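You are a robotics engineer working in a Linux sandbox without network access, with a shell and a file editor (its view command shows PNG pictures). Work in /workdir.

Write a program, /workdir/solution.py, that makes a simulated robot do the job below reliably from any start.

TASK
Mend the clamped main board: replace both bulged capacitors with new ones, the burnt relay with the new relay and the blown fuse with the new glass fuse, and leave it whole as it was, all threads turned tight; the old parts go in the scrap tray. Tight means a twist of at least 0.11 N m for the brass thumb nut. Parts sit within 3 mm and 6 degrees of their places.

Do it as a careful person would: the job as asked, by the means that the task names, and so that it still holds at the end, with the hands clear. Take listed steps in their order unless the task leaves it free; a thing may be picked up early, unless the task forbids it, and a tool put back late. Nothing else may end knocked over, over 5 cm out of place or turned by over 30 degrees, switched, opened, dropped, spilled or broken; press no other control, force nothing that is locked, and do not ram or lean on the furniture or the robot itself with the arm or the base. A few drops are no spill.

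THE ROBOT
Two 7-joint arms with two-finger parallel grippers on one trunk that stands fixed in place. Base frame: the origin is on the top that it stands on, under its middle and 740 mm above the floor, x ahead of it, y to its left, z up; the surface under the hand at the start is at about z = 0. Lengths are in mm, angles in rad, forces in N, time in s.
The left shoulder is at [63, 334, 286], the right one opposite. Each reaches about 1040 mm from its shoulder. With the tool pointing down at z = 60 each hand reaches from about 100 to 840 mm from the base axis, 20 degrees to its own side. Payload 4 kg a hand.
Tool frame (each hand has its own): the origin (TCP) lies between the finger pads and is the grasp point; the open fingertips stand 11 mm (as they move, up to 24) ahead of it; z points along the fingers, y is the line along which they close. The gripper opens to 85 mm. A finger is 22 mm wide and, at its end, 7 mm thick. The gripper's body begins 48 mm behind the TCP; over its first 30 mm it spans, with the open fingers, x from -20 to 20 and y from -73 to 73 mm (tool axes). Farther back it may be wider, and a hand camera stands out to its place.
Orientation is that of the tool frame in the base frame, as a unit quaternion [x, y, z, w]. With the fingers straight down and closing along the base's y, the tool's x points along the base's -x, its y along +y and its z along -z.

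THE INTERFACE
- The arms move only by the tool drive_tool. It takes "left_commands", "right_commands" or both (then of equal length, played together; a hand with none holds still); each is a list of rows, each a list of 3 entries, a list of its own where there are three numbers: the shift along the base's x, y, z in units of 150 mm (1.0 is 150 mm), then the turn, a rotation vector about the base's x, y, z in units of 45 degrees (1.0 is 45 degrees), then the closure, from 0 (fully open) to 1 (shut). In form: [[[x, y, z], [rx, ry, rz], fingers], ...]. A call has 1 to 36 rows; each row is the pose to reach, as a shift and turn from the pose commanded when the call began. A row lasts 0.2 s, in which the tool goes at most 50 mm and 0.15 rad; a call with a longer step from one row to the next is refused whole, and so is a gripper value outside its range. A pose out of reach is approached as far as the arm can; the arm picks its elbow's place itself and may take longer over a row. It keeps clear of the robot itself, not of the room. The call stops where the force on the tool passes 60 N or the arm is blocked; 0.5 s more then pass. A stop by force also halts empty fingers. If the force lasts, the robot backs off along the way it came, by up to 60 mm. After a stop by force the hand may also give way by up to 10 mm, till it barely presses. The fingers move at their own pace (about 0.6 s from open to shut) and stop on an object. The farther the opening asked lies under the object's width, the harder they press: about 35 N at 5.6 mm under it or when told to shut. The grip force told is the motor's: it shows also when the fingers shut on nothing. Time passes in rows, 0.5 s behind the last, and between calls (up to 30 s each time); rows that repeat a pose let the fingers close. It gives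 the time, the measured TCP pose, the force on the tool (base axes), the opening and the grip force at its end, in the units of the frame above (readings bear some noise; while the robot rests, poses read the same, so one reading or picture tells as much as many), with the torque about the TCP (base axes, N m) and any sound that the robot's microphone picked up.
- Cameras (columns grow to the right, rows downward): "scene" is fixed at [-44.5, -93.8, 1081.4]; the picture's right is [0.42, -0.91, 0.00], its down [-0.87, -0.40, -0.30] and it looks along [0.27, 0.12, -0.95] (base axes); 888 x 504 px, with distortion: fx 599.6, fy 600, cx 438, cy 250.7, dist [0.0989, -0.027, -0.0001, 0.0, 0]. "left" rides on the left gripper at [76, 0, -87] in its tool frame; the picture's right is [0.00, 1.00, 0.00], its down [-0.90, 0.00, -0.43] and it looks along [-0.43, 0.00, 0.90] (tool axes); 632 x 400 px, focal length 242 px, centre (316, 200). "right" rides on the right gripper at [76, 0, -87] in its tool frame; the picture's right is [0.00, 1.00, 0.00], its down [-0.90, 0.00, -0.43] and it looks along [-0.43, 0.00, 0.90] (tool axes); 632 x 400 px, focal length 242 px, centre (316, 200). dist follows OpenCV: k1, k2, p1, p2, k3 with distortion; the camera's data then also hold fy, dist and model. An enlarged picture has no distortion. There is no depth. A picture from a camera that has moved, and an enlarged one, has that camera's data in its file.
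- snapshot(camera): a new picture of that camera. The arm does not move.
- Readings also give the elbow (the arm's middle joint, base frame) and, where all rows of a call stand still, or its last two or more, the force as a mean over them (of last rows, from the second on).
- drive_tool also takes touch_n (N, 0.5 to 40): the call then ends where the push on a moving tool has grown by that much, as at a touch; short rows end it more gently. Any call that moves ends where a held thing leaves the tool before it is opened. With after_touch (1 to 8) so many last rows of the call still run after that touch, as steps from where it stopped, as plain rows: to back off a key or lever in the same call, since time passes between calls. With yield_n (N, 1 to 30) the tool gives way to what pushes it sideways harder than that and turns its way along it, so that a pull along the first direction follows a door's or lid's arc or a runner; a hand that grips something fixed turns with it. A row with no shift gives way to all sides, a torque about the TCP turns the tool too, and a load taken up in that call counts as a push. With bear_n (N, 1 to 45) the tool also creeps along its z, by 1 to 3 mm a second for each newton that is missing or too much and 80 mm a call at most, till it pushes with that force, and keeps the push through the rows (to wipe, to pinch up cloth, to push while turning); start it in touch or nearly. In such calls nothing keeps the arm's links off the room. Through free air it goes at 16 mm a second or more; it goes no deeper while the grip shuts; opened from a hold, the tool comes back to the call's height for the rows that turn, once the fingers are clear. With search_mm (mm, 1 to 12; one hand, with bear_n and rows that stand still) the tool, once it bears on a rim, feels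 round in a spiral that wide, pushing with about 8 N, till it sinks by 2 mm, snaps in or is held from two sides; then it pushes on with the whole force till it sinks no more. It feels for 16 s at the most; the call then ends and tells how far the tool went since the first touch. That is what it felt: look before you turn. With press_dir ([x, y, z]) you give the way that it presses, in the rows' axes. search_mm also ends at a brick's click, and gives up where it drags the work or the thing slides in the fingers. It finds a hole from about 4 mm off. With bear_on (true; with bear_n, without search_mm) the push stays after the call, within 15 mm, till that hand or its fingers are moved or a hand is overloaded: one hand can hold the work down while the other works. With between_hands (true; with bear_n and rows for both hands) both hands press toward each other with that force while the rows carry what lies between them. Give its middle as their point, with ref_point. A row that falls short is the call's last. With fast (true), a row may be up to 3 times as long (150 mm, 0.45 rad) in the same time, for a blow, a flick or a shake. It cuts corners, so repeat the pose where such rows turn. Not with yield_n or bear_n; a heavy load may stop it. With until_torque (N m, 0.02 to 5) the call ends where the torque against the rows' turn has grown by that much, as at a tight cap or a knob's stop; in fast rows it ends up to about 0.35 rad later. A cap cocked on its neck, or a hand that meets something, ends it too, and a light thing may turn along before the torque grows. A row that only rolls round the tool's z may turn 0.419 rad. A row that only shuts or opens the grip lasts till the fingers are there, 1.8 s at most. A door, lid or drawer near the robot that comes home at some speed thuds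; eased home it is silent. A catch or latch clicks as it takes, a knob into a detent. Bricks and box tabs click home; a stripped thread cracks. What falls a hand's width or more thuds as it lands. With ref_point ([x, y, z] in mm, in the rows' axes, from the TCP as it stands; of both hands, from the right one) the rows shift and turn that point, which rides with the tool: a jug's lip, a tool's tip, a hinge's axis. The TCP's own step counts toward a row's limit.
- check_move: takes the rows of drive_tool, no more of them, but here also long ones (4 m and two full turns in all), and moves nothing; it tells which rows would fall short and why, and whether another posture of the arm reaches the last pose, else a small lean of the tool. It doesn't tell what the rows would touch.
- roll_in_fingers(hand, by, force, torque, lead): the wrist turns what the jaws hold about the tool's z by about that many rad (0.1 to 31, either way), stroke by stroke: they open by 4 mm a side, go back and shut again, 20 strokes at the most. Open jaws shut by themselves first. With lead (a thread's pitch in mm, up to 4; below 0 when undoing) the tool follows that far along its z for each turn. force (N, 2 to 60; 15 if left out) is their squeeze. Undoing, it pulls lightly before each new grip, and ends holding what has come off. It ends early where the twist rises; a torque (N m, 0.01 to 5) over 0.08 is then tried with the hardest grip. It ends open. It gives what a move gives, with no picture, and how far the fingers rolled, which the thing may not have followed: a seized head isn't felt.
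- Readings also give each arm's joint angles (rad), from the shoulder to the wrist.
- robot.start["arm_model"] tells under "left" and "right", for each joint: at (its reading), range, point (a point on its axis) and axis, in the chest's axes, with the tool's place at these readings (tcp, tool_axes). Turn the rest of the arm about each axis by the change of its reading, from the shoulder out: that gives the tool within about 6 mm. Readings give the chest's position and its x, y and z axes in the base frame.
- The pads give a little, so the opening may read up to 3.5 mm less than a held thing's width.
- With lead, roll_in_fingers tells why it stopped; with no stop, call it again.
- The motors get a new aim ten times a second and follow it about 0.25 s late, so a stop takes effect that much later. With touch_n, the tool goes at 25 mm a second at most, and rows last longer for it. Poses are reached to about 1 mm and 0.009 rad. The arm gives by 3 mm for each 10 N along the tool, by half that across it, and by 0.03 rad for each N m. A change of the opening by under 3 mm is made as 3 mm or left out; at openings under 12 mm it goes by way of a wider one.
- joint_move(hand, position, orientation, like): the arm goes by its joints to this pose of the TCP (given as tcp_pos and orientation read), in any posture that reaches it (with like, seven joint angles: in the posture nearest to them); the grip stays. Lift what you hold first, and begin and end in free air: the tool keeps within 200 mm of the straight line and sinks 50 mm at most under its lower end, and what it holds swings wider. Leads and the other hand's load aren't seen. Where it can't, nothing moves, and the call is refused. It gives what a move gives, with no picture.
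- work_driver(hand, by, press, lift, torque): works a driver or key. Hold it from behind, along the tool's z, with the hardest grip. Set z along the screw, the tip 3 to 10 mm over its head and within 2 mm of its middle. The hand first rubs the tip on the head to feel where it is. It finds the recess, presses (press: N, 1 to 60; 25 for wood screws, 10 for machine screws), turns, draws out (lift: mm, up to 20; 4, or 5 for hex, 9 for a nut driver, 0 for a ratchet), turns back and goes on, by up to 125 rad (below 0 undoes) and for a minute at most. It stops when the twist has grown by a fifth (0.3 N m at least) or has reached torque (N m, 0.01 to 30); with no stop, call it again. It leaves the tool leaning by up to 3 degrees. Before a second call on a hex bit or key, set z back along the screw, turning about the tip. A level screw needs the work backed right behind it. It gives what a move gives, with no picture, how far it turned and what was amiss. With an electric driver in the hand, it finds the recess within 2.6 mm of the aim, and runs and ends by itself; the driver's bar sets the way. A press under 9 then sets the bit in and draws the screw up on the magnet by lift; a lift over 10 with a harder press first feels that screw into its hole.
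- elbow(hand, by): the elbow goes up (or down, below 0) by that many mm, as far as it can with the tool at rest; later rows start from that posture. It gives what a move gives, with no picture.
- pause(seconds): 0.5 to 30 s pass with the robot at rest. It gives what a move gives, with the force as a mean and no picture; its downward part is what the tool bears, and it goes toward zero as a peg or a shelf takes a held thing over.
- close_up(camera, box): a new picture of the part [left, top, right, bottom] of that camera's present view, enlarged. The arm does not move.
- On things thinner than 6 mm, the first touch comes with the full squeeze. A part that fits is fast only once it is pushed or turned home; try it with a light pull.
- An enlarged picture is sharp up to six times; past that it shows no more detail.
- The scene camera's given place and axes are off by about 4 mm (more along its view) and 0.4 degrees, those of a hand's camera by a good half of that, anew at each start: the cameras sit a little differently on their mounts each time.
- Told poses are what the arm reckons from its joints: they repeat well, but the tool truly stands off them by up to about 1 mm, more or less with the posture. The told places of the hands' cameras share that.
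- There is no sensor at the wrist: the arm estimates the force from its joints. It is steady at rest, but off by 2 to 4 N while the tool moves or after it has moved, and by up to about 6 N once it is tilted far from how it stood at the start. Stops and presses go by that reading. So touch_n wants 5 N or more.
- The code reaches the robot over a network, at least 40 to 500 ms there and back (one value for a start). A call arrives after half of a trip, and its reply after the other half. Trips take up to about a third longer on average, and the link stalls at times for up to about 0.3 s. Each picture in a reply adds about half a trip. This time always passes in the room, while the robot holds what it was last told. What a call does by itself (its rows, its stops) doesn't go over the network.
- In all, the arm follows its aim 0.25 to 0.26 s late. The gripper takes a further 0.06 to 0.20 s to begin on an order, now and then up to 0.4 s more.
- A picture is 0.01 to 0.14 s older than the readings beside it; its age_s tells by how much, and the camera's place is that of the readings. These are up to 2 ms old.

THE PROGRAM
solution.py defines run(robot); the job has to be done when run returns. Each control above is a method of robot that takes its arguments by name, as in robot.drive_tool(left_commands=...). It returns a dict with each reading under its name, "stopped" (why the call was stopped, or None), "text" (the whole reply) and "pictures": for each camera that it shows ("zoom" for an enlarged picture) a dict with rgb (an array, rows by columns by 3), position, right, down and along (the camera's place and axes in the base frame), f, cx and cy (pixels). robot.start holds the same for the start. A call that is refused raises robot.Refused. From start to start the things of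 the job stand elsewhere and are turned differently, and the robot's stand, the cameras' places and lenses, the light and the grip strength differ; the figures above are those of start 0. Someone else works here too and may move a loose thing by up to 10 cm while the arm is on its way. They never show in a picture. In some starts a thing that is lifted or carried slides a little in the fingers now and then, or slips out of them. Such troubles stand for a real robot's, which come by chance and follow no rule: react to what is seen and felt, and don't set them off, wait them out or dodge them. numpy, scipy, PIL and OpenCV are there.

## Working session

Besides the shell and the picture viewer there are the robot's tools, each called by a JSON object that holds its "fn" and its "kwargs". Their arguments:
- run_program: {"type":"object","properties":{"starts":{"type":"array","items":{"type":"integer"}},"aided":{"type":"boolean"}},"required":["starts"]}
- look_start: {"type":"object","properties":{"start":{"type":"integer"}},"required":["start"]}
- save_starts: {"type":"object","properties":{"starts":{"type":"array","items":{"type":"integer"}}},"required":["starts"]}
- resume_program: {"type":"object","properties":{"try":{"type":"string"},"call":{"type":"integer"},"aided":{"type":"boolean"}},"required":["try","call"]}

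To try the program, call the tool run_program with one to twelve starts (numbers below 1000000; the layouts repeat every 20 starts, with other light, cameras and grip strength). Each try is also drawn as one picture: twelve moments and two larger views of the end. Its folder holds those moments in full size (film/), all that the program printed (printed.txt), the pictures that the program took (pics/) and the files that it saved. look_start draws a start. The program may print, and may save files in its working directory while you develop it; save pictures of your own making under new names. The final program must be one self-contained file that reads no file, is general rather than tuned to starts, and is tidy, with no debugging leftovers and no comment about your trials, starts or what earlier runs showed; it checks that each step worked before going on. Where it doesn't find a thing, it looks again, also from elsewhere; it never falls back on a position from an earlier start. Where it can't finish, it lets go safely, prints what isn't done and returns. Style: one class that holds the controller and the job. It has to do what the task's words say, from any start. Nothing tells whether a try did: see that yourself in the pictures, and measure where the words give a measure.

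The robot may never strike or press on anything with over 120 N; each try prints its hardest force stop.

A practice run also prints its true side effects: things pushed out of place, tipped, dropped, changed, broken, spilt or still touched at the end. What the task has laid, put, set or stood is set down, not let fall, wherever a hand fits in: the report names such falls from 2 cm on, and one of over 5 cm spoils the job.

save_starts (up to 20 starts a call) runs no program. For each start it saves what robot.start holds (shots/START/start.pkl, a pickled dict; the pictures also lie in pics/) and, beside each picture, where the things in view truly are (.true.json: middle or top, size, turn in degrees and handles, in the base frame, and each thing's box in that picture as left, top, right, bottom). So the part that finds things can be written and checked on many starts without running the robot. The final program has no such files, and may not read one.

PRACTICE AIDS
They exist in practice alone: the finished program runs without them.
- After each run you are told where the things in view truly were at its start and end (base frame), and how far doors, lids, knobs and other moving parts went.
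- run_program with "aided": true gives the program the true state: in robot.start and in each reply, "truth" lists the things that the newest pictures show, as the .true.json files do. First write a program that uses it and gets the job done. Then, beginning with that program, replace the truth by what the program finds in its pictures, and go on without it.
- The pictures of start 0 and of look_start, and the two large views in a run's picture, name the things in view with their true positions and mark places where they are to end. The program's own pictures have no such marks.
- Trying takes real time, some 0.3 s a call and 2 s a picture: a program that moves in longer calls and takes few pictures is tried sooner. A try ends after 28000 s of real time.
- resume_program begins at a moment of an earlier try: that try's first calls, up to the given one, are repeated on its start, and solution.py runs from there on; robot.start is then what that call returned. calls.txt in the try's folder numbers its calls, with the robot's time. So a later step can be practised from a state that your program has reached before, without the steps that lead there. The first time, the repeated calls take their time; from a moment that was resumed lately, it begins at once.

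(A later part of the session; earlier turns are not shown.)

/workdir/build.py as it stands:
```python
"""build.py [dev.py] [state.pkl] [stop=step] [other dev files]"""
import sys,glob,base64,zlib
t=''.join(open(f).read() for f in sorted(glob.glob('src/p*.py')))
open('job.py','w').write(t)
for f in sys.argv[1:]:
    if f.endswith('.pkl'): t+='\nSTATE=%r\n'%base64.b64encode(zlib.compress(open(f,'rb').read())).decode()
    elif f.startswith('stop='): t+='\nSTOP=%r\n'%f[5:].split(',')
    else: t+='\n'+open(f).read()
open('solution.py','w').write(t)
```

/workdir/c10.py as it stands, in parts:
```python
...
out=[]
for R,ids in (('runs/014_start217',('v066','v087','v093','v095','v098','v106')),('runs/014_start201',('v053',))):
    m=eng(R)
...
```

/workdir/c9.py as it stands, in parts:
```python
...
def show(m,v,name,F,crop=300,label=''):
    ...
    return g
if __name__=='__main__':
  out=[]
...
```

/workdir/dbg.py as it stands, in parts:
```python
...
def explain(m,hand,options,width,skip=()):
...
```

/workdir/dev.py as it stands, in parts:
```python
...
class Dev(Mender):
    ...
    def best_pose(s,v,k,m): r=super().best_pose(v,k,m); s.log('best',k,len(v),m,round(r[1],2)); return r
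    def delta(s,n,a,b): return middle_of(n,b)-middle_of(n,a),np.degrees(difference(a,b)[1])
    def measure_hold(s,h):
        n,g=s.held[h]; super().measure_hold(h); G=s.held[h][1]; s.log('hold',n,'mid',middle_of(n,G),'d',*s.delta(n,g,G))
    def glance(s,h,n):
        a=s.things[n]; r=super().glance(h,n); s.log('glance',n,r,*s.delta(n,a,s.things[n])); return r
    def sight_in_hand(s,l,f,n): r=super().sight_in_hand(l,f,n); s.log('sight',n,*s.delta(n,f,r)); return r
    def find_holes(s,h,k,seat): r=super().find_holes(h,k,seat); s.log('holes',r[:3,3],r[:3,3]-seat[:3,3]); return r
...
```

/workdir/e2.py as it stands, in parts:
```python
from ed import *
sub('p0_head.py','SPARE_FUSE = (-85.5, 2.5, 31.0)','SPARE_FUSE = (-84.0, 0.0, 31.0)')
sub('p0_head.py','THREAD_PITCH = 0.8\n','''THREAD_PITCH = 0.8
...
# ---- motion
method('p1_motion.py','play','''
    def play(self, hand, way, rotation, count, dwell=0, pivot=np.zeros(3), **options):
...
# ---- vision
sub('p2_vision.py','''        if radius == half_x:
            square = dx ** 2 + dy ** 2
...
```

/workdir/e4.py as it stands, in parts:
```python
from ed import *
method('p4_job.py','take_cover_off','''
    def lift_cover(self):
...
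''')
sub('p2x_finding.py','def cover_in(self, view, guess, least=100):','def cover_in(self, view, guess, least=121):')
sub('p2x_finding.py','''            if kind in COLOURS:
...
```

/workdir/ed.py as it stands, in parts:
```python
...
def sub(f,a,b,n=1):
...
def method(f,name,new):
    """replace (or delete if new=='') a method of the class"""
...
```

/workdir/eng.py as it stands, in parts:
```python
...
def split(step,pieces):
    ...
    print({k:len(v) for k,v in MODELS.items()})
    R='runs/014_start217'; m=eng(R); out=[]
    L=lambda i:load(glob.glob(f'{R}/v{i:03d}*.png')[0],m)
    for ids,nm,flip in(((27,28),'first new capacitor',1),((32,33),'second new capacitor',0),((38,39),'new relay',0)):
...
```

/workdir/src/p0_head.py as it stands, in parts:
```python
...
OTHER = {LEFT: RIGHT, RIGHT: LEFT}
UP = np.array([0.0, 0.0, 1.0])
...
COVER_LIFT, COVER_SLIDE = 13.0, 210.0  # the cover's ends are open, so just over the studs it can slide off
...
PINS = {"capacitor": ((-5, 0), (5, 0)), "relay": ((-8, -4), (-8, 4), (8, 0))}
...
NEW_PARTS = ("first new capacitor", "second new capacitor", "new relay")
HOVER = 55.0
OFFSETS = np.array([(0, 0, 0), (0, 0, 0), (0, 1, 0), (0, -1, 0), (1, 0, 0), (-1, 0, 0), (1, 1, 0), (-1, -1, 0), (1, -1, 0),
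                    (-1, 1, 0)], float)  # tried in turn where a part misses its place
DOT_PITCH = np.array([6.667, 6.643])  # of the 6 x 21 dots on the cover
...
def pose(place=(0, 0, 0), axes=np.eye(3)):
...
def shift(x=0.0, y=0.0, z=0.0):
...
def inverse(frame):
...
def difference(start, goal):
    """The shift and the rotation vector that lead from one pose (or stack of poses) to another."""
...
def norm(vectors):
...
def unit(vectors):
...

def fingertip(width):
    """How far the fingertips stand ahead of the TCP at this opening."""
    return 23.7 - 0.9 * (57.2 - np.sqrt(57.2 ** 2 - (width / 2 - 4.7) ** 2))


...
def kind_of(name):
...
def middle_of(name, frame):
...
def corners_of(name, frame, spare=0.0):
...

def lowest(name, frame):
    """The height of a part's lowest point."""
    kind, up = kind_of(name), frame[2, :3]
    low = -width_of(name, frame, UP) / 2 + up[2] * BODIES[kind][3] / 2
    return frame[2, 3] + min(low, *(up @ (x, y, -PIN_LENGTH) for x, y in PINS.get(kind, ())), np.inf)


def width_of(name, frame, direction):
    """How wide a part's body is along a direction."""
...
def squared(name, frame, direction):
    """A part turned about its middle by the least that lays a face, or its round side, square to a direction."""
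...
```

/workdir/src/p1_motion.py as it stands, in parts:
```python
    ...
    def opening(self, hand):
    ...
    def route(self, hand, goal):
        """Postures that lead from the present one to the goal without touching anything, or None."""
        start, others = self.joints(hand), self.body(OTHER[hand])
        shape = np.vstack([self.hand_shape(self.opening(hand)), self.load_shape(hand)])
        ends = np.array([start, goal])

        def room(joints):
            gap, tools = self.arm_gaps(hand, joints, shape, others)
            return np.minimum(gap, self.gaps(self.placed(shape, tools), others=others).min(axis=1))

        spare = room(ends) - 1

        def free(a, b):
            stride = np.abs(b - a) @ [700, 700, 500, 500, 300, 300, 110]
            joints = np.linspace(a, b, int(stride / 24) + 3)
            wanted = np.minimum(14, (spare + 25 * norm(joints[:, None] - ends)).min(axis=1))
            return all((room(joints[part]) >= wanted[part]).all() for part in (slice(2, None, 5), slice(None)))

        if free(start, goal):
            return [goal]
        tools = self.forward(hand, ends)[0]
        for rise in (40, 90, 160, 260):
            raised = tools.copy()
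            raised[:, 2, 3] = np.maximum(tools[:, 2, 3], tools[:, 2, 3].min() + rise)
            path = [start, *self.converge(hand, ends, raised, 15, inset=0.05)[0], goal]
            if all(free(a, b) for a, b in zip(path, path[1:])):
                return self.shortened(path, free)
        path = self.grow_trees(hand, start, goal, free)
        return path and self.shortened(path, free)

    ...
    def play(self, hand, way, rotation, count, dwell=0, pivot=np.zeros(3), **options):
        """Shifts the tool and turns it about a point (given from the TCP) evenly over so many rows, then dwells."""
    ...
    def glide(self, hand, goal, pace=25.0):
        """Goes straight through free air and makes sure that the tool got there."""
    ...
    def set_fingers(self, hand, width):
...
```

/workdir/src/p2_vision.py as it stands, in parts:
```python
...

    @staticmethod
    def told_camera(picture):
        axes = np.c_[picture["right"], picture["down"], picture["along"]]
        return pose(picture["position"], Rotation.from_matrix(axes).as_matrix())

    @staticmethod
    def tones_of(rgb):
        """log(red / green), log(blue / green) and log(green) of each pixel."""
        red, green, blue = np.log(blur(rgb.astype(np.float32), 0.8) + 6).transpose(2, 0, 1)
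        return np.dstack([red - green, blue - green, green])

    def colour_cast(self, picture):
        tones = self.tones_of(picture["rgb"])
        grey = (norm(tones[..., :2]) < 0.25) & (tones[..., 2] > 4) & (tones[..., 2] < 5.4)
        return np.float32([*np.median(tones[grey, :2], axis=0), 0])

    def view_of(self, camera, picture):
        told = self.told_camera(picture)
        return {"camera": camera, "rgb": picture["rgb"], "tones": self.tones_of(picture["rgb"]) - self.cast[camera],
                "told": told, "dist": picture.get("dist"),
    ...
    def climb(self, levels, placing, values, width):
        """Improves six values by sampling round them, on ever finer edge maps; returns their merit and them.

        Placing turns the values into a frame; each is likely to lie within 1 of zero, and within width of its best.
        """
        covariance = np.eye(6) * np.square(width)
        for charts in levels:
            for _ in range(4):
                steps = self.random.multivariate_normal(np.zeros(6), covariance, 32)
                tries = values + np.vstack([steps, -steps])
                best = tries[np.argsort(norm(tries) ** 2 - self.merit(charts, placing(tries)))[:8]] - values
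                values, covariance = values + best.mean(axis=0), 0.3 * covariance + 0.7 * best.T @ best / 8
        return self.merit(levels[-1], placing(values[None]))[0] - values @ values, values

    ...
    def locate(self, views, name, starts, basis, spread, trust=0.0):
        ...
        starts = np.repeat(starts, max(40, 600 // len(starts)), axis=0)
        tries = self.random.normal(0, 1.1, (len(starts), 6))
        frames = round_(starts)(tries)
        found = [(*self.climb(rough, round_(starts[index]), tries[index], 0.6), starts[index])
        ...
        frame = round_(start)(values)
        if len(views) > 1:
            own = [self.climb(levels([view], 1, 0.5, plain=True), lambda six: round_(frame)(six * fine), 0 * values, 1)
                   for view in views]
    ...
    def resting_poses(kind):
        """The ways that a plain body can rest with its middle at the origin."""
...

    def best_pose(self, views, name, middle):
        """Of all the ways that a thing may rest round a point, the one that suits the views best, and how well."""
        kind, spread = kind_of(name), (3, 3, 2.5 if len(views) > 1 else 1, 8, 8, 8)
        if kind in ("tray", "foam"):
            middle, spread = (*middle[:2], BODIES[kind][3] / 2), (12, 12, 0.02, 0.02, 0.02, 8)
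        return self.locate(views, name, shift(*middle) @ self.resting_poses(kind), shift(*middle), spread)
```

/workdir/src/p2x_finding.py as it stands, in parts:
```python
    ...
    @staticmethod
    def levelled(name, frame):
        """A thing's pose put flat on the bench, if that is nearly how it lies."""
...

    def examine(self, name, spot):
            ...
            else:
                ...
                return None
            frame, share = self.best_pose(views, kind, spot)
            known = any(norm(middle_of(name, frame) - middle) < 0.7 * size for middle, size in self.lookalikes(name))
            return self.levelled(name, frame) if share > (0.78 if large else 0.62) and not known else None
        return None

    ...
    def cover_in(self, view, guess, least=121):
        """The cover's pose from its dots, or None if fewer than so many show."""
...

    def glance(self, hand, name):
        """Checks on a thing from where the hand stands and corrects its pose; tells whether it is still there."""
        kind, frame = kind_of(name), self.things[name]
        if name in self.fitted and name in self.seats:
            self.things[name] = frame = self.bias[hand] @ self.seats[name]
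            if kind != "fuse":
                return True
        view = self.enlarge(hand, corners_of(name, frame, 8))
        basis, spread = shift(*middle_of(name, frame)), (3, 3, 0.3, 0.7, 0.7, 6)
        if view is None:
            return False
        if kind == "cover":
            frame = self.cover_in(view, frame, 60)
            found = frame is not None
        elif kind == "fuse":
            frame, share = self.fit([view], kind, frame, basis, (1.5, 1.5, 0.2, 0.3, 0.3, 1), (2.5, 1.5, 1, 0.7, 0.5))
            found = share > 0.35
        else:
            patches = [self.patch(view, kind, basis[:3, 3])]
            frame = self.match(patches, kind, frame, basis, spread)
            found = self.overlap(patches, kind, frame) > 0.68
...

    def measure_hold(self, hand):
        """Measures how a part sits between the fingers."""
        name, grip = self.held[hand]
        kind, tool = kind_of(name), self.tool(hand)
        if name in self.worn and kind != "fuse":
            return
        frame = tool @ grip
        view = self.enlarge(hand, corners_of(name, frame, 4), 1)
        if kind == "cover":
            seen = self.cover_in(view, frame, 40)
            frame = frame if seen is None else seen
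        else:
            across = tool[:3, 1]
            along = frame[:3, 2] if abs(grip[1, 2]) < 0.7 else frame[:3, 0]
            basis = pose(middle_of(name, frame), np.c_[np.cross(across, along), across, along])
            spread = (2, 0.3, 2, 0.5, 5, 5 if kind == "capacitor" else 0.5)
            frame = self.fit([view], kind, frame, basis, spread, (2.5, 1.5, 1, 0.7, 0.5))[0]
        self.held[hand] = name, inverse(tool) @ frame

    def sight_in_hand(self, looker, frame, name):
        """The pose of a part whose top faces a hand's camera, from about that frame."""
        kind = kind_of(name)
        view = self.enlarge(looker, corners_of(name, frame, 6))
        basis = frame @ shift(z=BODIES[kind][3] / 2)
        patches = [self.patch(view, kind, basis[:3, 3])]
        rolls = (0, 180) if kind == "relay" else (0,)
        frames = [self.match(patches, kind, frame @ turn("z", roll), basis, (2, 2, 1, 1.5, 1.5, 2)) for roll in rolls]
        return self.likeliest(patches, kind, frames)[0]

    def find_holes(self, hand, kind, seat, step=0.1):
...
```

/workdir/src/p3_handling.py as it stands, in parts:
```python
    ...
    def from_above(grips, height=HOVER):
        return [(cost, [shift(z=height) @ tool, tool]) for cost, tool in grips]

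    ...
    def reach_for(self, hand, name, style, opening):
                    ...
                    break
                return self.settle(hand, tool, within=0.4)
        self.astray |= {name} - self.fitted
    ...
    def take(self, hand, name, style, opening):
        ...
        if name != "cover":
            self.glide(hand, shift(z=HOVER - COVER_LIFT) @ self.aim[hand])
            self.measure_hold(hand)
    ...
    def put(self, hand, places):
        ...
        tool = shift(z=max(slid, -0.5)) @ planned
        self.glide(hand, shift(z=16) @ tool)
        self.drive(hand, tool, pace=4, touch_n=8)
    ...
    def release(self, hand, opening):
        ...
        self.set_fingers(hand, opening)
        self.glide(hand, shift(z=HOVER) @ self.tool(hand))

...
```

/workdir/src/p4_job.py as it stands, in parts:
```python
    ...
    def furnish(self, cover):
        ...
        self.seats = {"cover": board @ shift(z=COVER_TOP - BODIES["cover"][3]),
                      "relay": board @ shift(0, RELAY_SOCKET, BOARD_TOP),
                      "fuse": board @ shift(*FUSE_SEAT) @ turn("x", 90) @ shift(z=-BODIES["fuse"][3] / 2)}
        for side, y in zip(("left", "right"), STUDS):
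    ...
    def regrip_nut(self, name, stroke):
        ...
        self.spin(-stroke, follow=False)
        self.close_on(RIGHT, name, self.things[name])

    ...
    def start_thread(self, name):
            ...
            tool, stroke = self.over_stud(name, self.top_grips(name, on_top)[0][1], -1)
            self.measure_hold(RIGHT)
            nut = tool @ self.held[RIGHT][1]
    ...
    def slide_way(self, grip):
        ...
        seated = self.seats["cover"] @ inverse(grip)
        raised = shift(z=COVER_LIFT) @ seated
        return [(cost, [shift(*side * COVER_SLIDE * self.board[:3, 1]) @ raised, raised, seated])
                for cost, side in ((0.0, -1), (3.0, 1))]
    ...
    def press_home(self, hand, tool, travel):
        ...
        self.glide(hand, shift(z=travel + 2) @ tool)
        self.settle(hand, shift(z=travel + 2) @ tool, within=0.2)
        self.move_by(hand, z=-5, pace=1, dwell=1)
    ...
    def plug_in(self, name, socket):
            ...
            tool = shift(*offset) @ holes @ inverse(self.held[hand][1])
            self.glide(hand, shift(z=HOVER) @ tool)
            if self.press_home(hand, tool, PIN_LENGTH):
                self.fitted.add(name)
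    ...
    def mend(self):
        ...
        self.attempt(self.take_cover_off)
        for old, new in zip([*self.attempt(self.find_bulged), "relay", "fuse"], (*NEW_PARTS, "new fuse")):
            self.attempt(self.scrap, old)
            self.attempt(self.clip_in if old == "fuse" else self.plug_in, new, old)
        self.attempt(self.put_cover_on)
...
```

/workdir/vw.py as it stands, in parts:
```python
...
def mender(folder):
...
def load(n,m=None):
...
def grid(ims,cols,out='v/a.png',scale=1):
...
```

View /workdir/v/a.png

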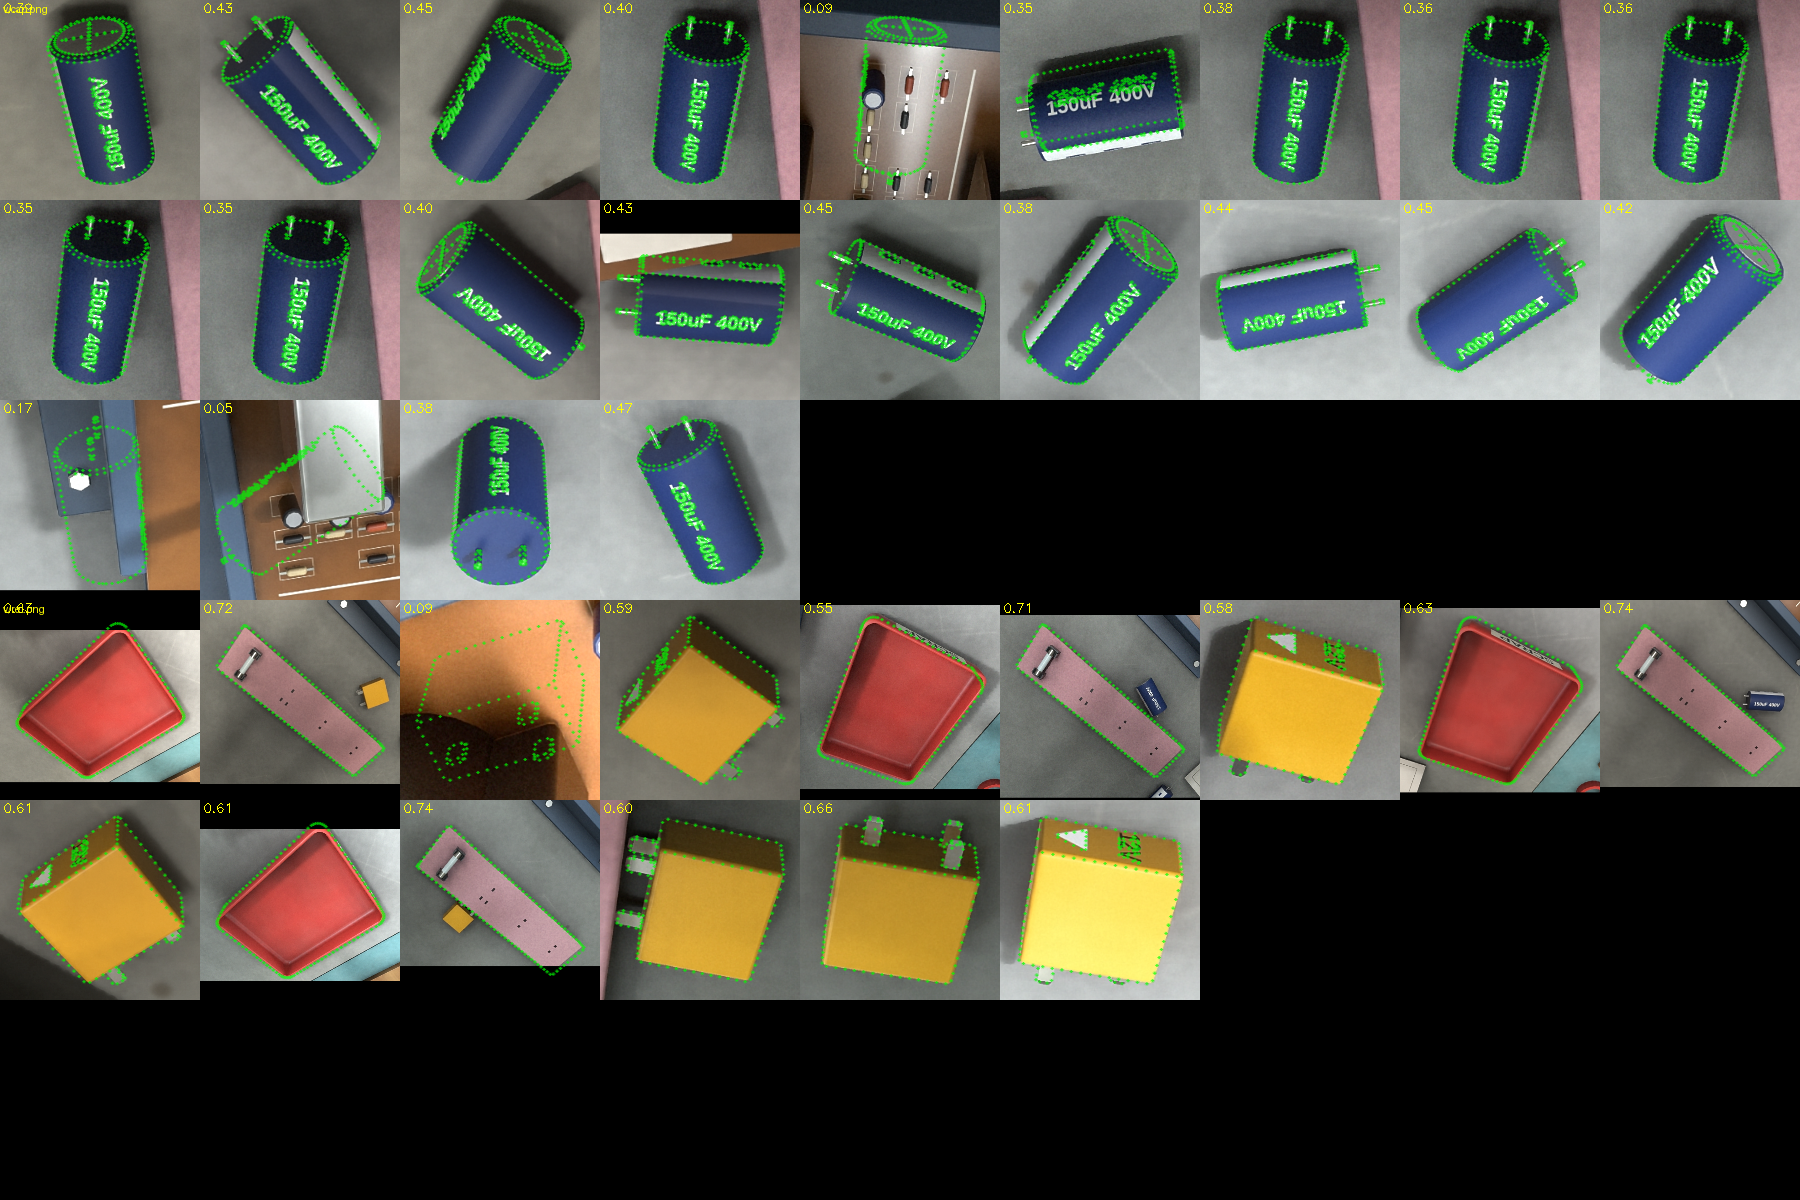

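```bash
cd /workdir && python3 - <<'E'
from ed import *
sub('p2_vision.py','''        covariance = np.eye(6) * np.square(width)
        for charts in levels:
            for _ in range(4):''','''        covariance = 0
        for level, charts in enumerate(levels):
            covariance += np.eye(6) * np.square(width * 0.45 ** level)
            for _ in range(4):''')
sub('p2_vision.py','0 * values, 1)','0 * values, 1.5)')
method('p2_vision.py','best_pose','''
    def best_pose(self, views, name, middle):
        """Of all the ways that a thing may rest round a point, the one that suits the views best, and how well."""
        kind, basis = kind_of(name), shift(*middle)
        loose = basis @ self.resting_poses(kind)
        flat = np.array([shift(z=-lowest(name, frame, pins=False)) @ frame for frame in loose])
        if kind in ("tray", "foam"):
            return self.locate(views, name, flat, basis, (12, 12, 0.02, 0.02, 0.02, 8))
        found = [self.locate(views, name, loose, basis, (3, 3, 2.5, 8, 8, 8))]
        if lowest(name, found[0][0]) < 5:
            frame, share = self.locate(views, name, flat, basis, (3, 3, 0.3, 0.5, 0.5, 8))
            found.append((frame, share + 0.03))
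        return max(found, key=lambda each: each[1])
''')
sub('p0_head.py','''def lowest(name, frame):''','''def lowest(name, frame, pins=True):''')
sub('p0_head.py','''for x, y in PINS.get(kind, ())), np.inf)''','''for x, y in PINS.get(kind, ()) if pins), np.inf)''')
sub('p0_head.py','''def fingertip(width):''','''def raised(tool, height):
    """A tool's pose drawn back as nearly upward as it can be without sweeping a finger sideways."""
    return shift(*height * unit(UP - tool[2, 1] * tool[:3, 1])) @ tool


def fingertip(width):''')
sub('p0_head.py','HOVER = 55.0\n','HOVER = 55.0\nSEEN = 0.26  # the share of its edges that a thing has to show\n')
method('p2x_finding.py','levelled','')
sub('p2x_finding.py','self.best_pose(views, kind, spot)','self.best_pose(views, name, spot)')
sub('p2x_finding.py','return self.levelled(name, frame) if share > (0.78 if large else 0.62) and not known else None','return frame if share > (0.4 if large else SEEN) and not known else None')
method('p2x_finding.py','glance','''
    def glance(self, hand, name):
        """Checks on a thing from where the hand stands and corrects its pose; tells whether it is still there."""
        if name in self.fitted and name in self.seats:
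            self.things[name] = self.bias[hand] @ self.seats[name]
            return True
        frame = self.things[name]
        view = self.enlarge(hand, corners_of(name, frame, 8))
        if view is None:
            return False
        if name == "cover":
            frame = self.cover_in(view, frame, 60)
        else:
            spread = (1.5, 1.5, 0.2, 0.3, 0.3, 1) if name in self.fitted else (3, 3, 0.3, 0.7, 0.7, 6)
            frame, share = self.locate([view], name, [frame], shift(*middle_of(name, frame)), spread, trust=6)
            frame = frame if share > SEEN else None
        if frame is not None:
            self.things[name] = frame
        return frame is not None
''')
method('p2x_finding.py','measure_hold','''
    def measure_hold(self, hand):
        """Measures how a part sits between the fingers."""
        name, grip = self.held[hand]
        tool, across = self.tool(hand), self.tool(hand)[:3, 1]
        frame = tool @ grip
        view = self.enlarge(hand, corners_of(name, frame, 6), 1)
        if name == "cover":
            frame = self.cover_in(view, frame, 40)
        else:
            frame = tool @ self.pinched(name, grip)
            along = frame[:3, 2] if abs(grip[1, 2]) < 0.7 else frame[:3, 0]
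            basis = pose(middle_of(name, frame), np.c_[np.cross(across, along), across, along])
            spread = (2.5, 0.3, 2.5, 0.7, 6, 4 if kind_of(name) == "capacitor" else 0.7)
            frame, share = self.locate([view], name, [frame], basis, spread, trust=8)
            frame = frame if share > SEEN else None
        if frame is not None:
            self.held[hand] = name, inverse(tool) @ frame
''')
method('p2x_finding.py','sight_in_hand','''
    def sight_in_hand(self, looker, frame, name):
        """The pose of a part that the other hand holds out, from about that frame."""
        view = self.enlarge(looker, corners_of(name, frame, 8))
        if view:
            frame, share = self.locate([view], name, [frame], shift(*middle_of(name, frame)), (3, 3, 3, 4, 4, 4), trust=8)
            if share > SEEN:
                return frame
        raise RuntimeError(f"the {looker} camera does not make out the {name}")
''')
method('p3_handling.py','close_on','''
    @staticmethod
    def pinched(name, grip):
        """A part's pose in the tool's frame, once the fingers have squared and centred it."""
        grip = squared(name, grip, np.array([0.0, 1.0, 0.0]))
        return shift(y=-middle_of(name, grip)[1]) @ grip

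    def close_on(self, hand, name, frame):
        """Shuts the fingers and takes the part on, if they stop at its width."""
        before, grip = self.opening(hand), self.pinched(name, inverse(self.tool(hand)) @ frame)
        self.set_fingers(hand, 0)
        if not -4.5 < self.opening(hand) - width_of(name, grip, np.array([0.0, 1.0, 0.0])) < 2:
            closed_to = self.opening(hand)
            self.set_fingers(hand, before)
            self.astray |= {name} - self.fitted - {self.held[OTHER[hand]] and self.held[OTHER[hand]][0]}
            raise RuntimeError(f"the {hand} hand closed to {closed_to} mm on the {name}")
        self.things.pop(name, None)
        self.held[hand], self.grip_width[hand] = (name, grip), self.opening(hand)
''')
sub('p3_handling.py','[shift(z=height) @ tool, tool]','[raised(tool, height), tool]')
sub('p3_handling.py','''                self.glide(hand, shift(z=HOVER) @ tool)
                self.glide(hand, shift(z=24) @ tool)''','''                self.glide(hand, raised(tool, HOVER))
                self.glide(hand, raised(tool, 24))''')
sub('p3_handling.py','self.glide(hand, shift(z=HOVER - COVER_LIFT) @ self.aim[hand])','self.glide(hand, raised(self.aim[hand], HOVER - COVER_LIFT))')
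sub('p3_handling.py','self.glide(hand, shift(z=16) @ tool)','self.glide(hand, raised(tool, 16))')
sub('p3_handling.py','self.glide(hand, shift(z=HOVER) @ self.tool(hand))','self.glide(hand, raised(self.tool(hand), HOVER))')
method('p1_motion.py','settle','''
    def settle(self, hand, goal):
        """Trims the aim if the measured pose is further off the goal than the joints' steps explain."""
        for _ in range(2):
            way, rotation = difference(self.tool(hand), goal)
            if norm(way) < 0.8 and norm(rotation) < 0.008:
                break
            self.play(hand, way, rotation, 1 + int(max(norm(way) / 10, norm(rotation) / 0.1)), 1)
''')
sub('p3_handling.py',', within=0.4)',')',2)
sub('p4_job.py',', within=0.2)',')')
sub('p4_job.py','"relay": board @','"burnt relay": board @'); sub('p4_job.py','"fuse": board @','"blown fuse": board @')
sub('p4_job.py','''"relay", "fuse"], (*NEW''','''"burnt relay", "blown fuse"], (*NEW'''); sub('p4_job.py','old == "fuse"','old == "blown fuse"')
sub('p4_job.py','''        raised = shift(z=COVER_LIFT) @ seated
        return [(cost, [shift(*side * COVER_SLIDE * self.board[:3, 1]) @ raised, raised, seated])''','''        over = shift(z=COVER_LIFT) @ seated
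        return [(cost, [shift(*side * COVER_SLIDE * self.board[:3, 1]) @ over, over, seated])''')
sub('p1_motion.py','''            raised = tools.copy()
            raised[:, 2, 3] =''','''            higher = tools.copy()
            higher[:, 2, 3] ='''); sub('p1_motion.py','ends, raised, 15','ends, higher, 15')
t=open('dev.py').read()
t=t.replace("    def delta(","    def locate(s,v,n,*a,**k): r=super().locate(v,n,*a,**k); s.share=round(float(r[1]),2); return r\n    share=0\n    def delta(")
t=t.replace("'d',*s.delta(n,g,G))","'d',*s.delta(n,g,G),s.share)").replace("*s.delta(n,a,s.things[n]))","*s.delta(n,a,s.things[n]),s.share)").replace("*s.delta(n,f,r))","*s.delta(n,f,r),s.share)")
open('dev.py','w').write(t)
E
python3 build.py dev.py stop=take_nut_off && cat > c12.py <<'E'
from c9 import *
out=[]
class T(Mender):
    def tool(s,h): return s.v['tool'][h]
    def enlarge(s,*a): return s.v
    def locate(s,*a,**k): r=super().locate(*a,**k); s.share=r[1]; return r
def held(v): return [(h,*x) for h,x in v['held'].items() if x]
def one(R,i,start=None,reps=3):
    m=mender(R); m.__class__=T; v=m.v=load(glob.glob(f'{R}/v{i:03d}*.png')[0],m); res=[]; t=time.time(); c=v['camera']; Tl=v['tool'][c]
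    for rep in range(reps):
        if 'glance' in v['name']:
            n=v['name'].split('glance_')[1].replace('_',' '); m.things=dict(v['things']); m.fitted={n} if 'fuse' in n else set(); F=m.things[n]; m.glance(c,n); G=m.things[n]
        else:
            h,n,g=held(v)[0]; g=g if start is None else start; F=v['tool'][h]@g
            if h==c: m.held[h]=n,g; m.measure_hold(h); G=Tl@m.held[h][1]
            else: G=m.sight_in_hand(c,F,n)
        w,r=difference(inverse(Tl)@F,inverse(Tl)@G); res.append(np.r_[middle_of(n,inverse(Tl)@G)-middle_of(n,inverse(Tl)@F),np.degrees(r),m.share])
    print(R[-3:],i,v['name'].split('/')[-1][5:11],n[-7:],'%.1f'%((time.time()-t)/reps),np.mean(res,0),'+-',np.ptp(res,axis=0),flush=True)
    out.append(show(m,v,n,G,220,f'{i} {m.share:.2f}')); return inverse(Tl)@G
if __name__=='__main__':
    R='runs/014_start217'
    g=one(R,109); g2=one(R,110,g); one(R,111,g2); one(R,112,g2); g=one(R,113); one(R,114,g)
    one(R,119); g=one(R,120); g=one(R,121,g); one(R,122,g); one(R,123,g); g=one(R,124); g=one(R,125,g); one(R,127,g)
    one(R,46); one(R,132); one(R,141); one(R,133)
    for i in (24,25,26,27): one('runs/015_start222',i)
    for r in '10':
        for i in (25,28,29,30): one('runs/015_start22'+r,i)
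    one('runs/015_start221',31); one('runs/014_start201',43)
    grid(out,8)
E
OMP_NUM_THREADS=1 python3 c12.py
```

```text
217 109 measur pacitor 1.6 [-1.65  0.17  1.65  2.64 -1.24 -0.2   0.34] +- [0.33 0.05 0.3  0.21 0.32 0.03 0.01]
217 110 measur pacitor 1.6 [-2.02 -0.57  1.89 -1.23 -1.25  0.21  0.31] +- [1.6  0.05 1.37 0.37 0.83 0.2  0.02]
217 111 sight_ pacitor 1.6 [-2.5  -0.04  3.4   0.57 -2.55  0.43  0.47] +- [0.42 0.05 0.9  0.14 0.33 0.72 0.  ]
217 112 sight_ pacitor 1.6 [-2.83 -0.52  4.91  0.52 -2.33  0.25  0.41] +- [0.09 0.12 0.32 0.38 0.08 0.74 0.  ]
217 113 measur pacitor 1.5 [-1.79  0.85  4.56  1.33  2.6   2.85  0.38] +- [0.32 0.04 0.5  0.17 0.17 0.45 0.  ]
217 114 measur pacitor 1.5 [-0.79 -0.66  0.25 -0.32 -0.    0.03  0.35] +- [0.28 0.16 0.36 0.54 0.11 1.22 0.01]
217 119 glance pacitor 1.1 [-0.16 -0.08 -0.08 -2.59 -0.25 -0.63  0.41] +- [0.04 0.04 0.08 0.35 0.42 0.03 0.  ]
217 120 measur pacitor 1.1 [ 0.11  0.39 -0.24 -4.48 -0.8   0.28  0.32] +- [0.28 0.09 0.32 0.55 0.46 0.14 0.  ]
217 121 measur pacitor 1.0 [-0.6  -1.16 -0.79 -1.54  0.42  0.1   0.31] +- [0.21 0.04 0.19 0.37 0.29 0.15 0.  ]
217 122 sight_ pacitor 1.2 [-1.42  0.35 -0.74  0.27  0.07  1.15  0.41] +- [0.36 0.08 0.61 0.3  0.23 0.58 0.01]
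217 123 sight_ pacitor 1.0 [ -1.51  -0.05  -0.5    2.88   0.07 -10.46   0.51] +- [ 0.33  0.29  0.79  3.98  0.02 20.15  0.01]
217 124 measur pacitor 1.0 [ 0.48 -0.35  1.35  0.23  0.92 -2.    0.39] +- [0.15 0.05 0.23 0.09 0.08 0.78 0.  ]
217 125 measur pacitor 1.3 [ -0.19   0.85   0.21  -0.3    0.02 -11.02   0.37] +- [0.61 0.25 0.81 0.53 0.24 1.2  0.02]
217 127 measur pacitor 1.3 [ 0.09 -0.51  1.86 -0.   -0.32 -0.19  0.35] +- [0.23 0.1  0.28 0.26 0.14 0.74 0.  ]
217 46 glance pacitor 1.1 [  0.12   0.42   0.11   0.29 174.28  43.55   0.39] +- [0.23 0.02 0.29 0.25 0.35 0.85 0.01]
217 132 glance w relay 0.6 [ 0.2   0.6  -0.1   0.23 -0.04  0.73  0.4 ] +- [0.03 0.02 0.13 0.01 0.03 0.13 0.  ]
217 141 glance w relay 0.6 [   0.61    0.45    0.09   -0.31 -179.94   -0.33    0.62] +- [0.12 0.05 0.21 0.16 0.05 0.39 0.  ]
217 133 measur w relay 0.5 [ 3.43  0.31 -1.27  0.03 -7.57 -0.3   0.53] +- [0.11 0.05 0.18 0.21 0.15 0.1  0.  ]
222 24 measur ght nut 0.3 [ 2.29 -0.69 -2.81 -0.07 -1.46 -0.1   0.68] +- [0.16 0.04 0.22 0.09 0.15 0.24 0.01]
222 25 glance ght nut 0.4 [-0.25  0.02 -0.19  0.22  0.18 -0.68  0.62] +- [0.02 0.05 0.01 0.17 0.13 1.12 0.  ]
222 26 measur ght nut 0.3 [ 1.34  0.19 -1.36  0.06 -1.29 -0.06  0.71] +- [0.22 0.02 0.36 0.17 0.39 0.16 0.  ]
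222 27 measur ght nut 0.3 [ 2.39 -0.37 -1.1  -0.18 -0.62  0.12  0.62] +- [0.25 0.03 0.36 0.19 0.14 0.03 0.  ]
221 25 measur fuse 0.3 [-0.68  0.5   0.51  0.46 -2.   -0.5   0.49] +- [0.3  0.02 0.39 0.06 1.03 0.04 0.  ]
221 28 measur fuse 0.3 [-1.12  0.37  0.53  0.13 -0.2  -0.28  0.41] +- [0.09 0.   0.13 0.15 0.97 0.09 0.  ]
221 29 glance ew fuse 0.3 [-0.07  1.17  0.02  0.06  0.01 -0.07  0.33] +- [0.02 0.02 0.01 0.03 0.09 0.03 0.  ]
221 30 measur ew fuse 0.3 [-0.92  0.47  0.97  0.14 -0.8  -0.07  0.45] +- [0.09 0.04 0.13 0.01 0.34 0.03 0.  ]
220 25 measur fuse 0.3 [-0.05 -0.19  0.75  0.11  0.35 -0.17  0.45] +- [0.16 0.04 0.21 0.1  0.22 0.21 0.01]
220 28 measur fuse 0.3 [-5.01 -0.18 -2.46  0.13  0.63  0.17  0.5 ] +- [0.45 0.05 0.54 0.16 1.25 0.06 0.01]
220 29 glance ew fuse 0.3 [-1.03 -0.61 -0.96  0.19  0.07 -0.2   0.32] +- [0.08 0.15 0.14 0.54 0.07 0.78 0.01]
220 30 measur ew fuse 0.3 [-0.9   0.55  1.43  0.03 -0.55  0.01  0.44] +- [0.13 0.02 0.19 0.1  0.91 0.22 0.  ]
221 31 measur ew fuse 0.4 [-0.13  0.27  0.88  0.24 -0.79 -0.25  0.37] +- [0.51 0.02 0.6  0.14 0.58 0.15 0.01]
201 43 measur eft nut 0.4 [ 0.75 -0.21 -3.97 -0.08  0.65  0.06  0.47] +- [0.12 0.03 0.2  0.04 0.39 0.19 0.01]
```

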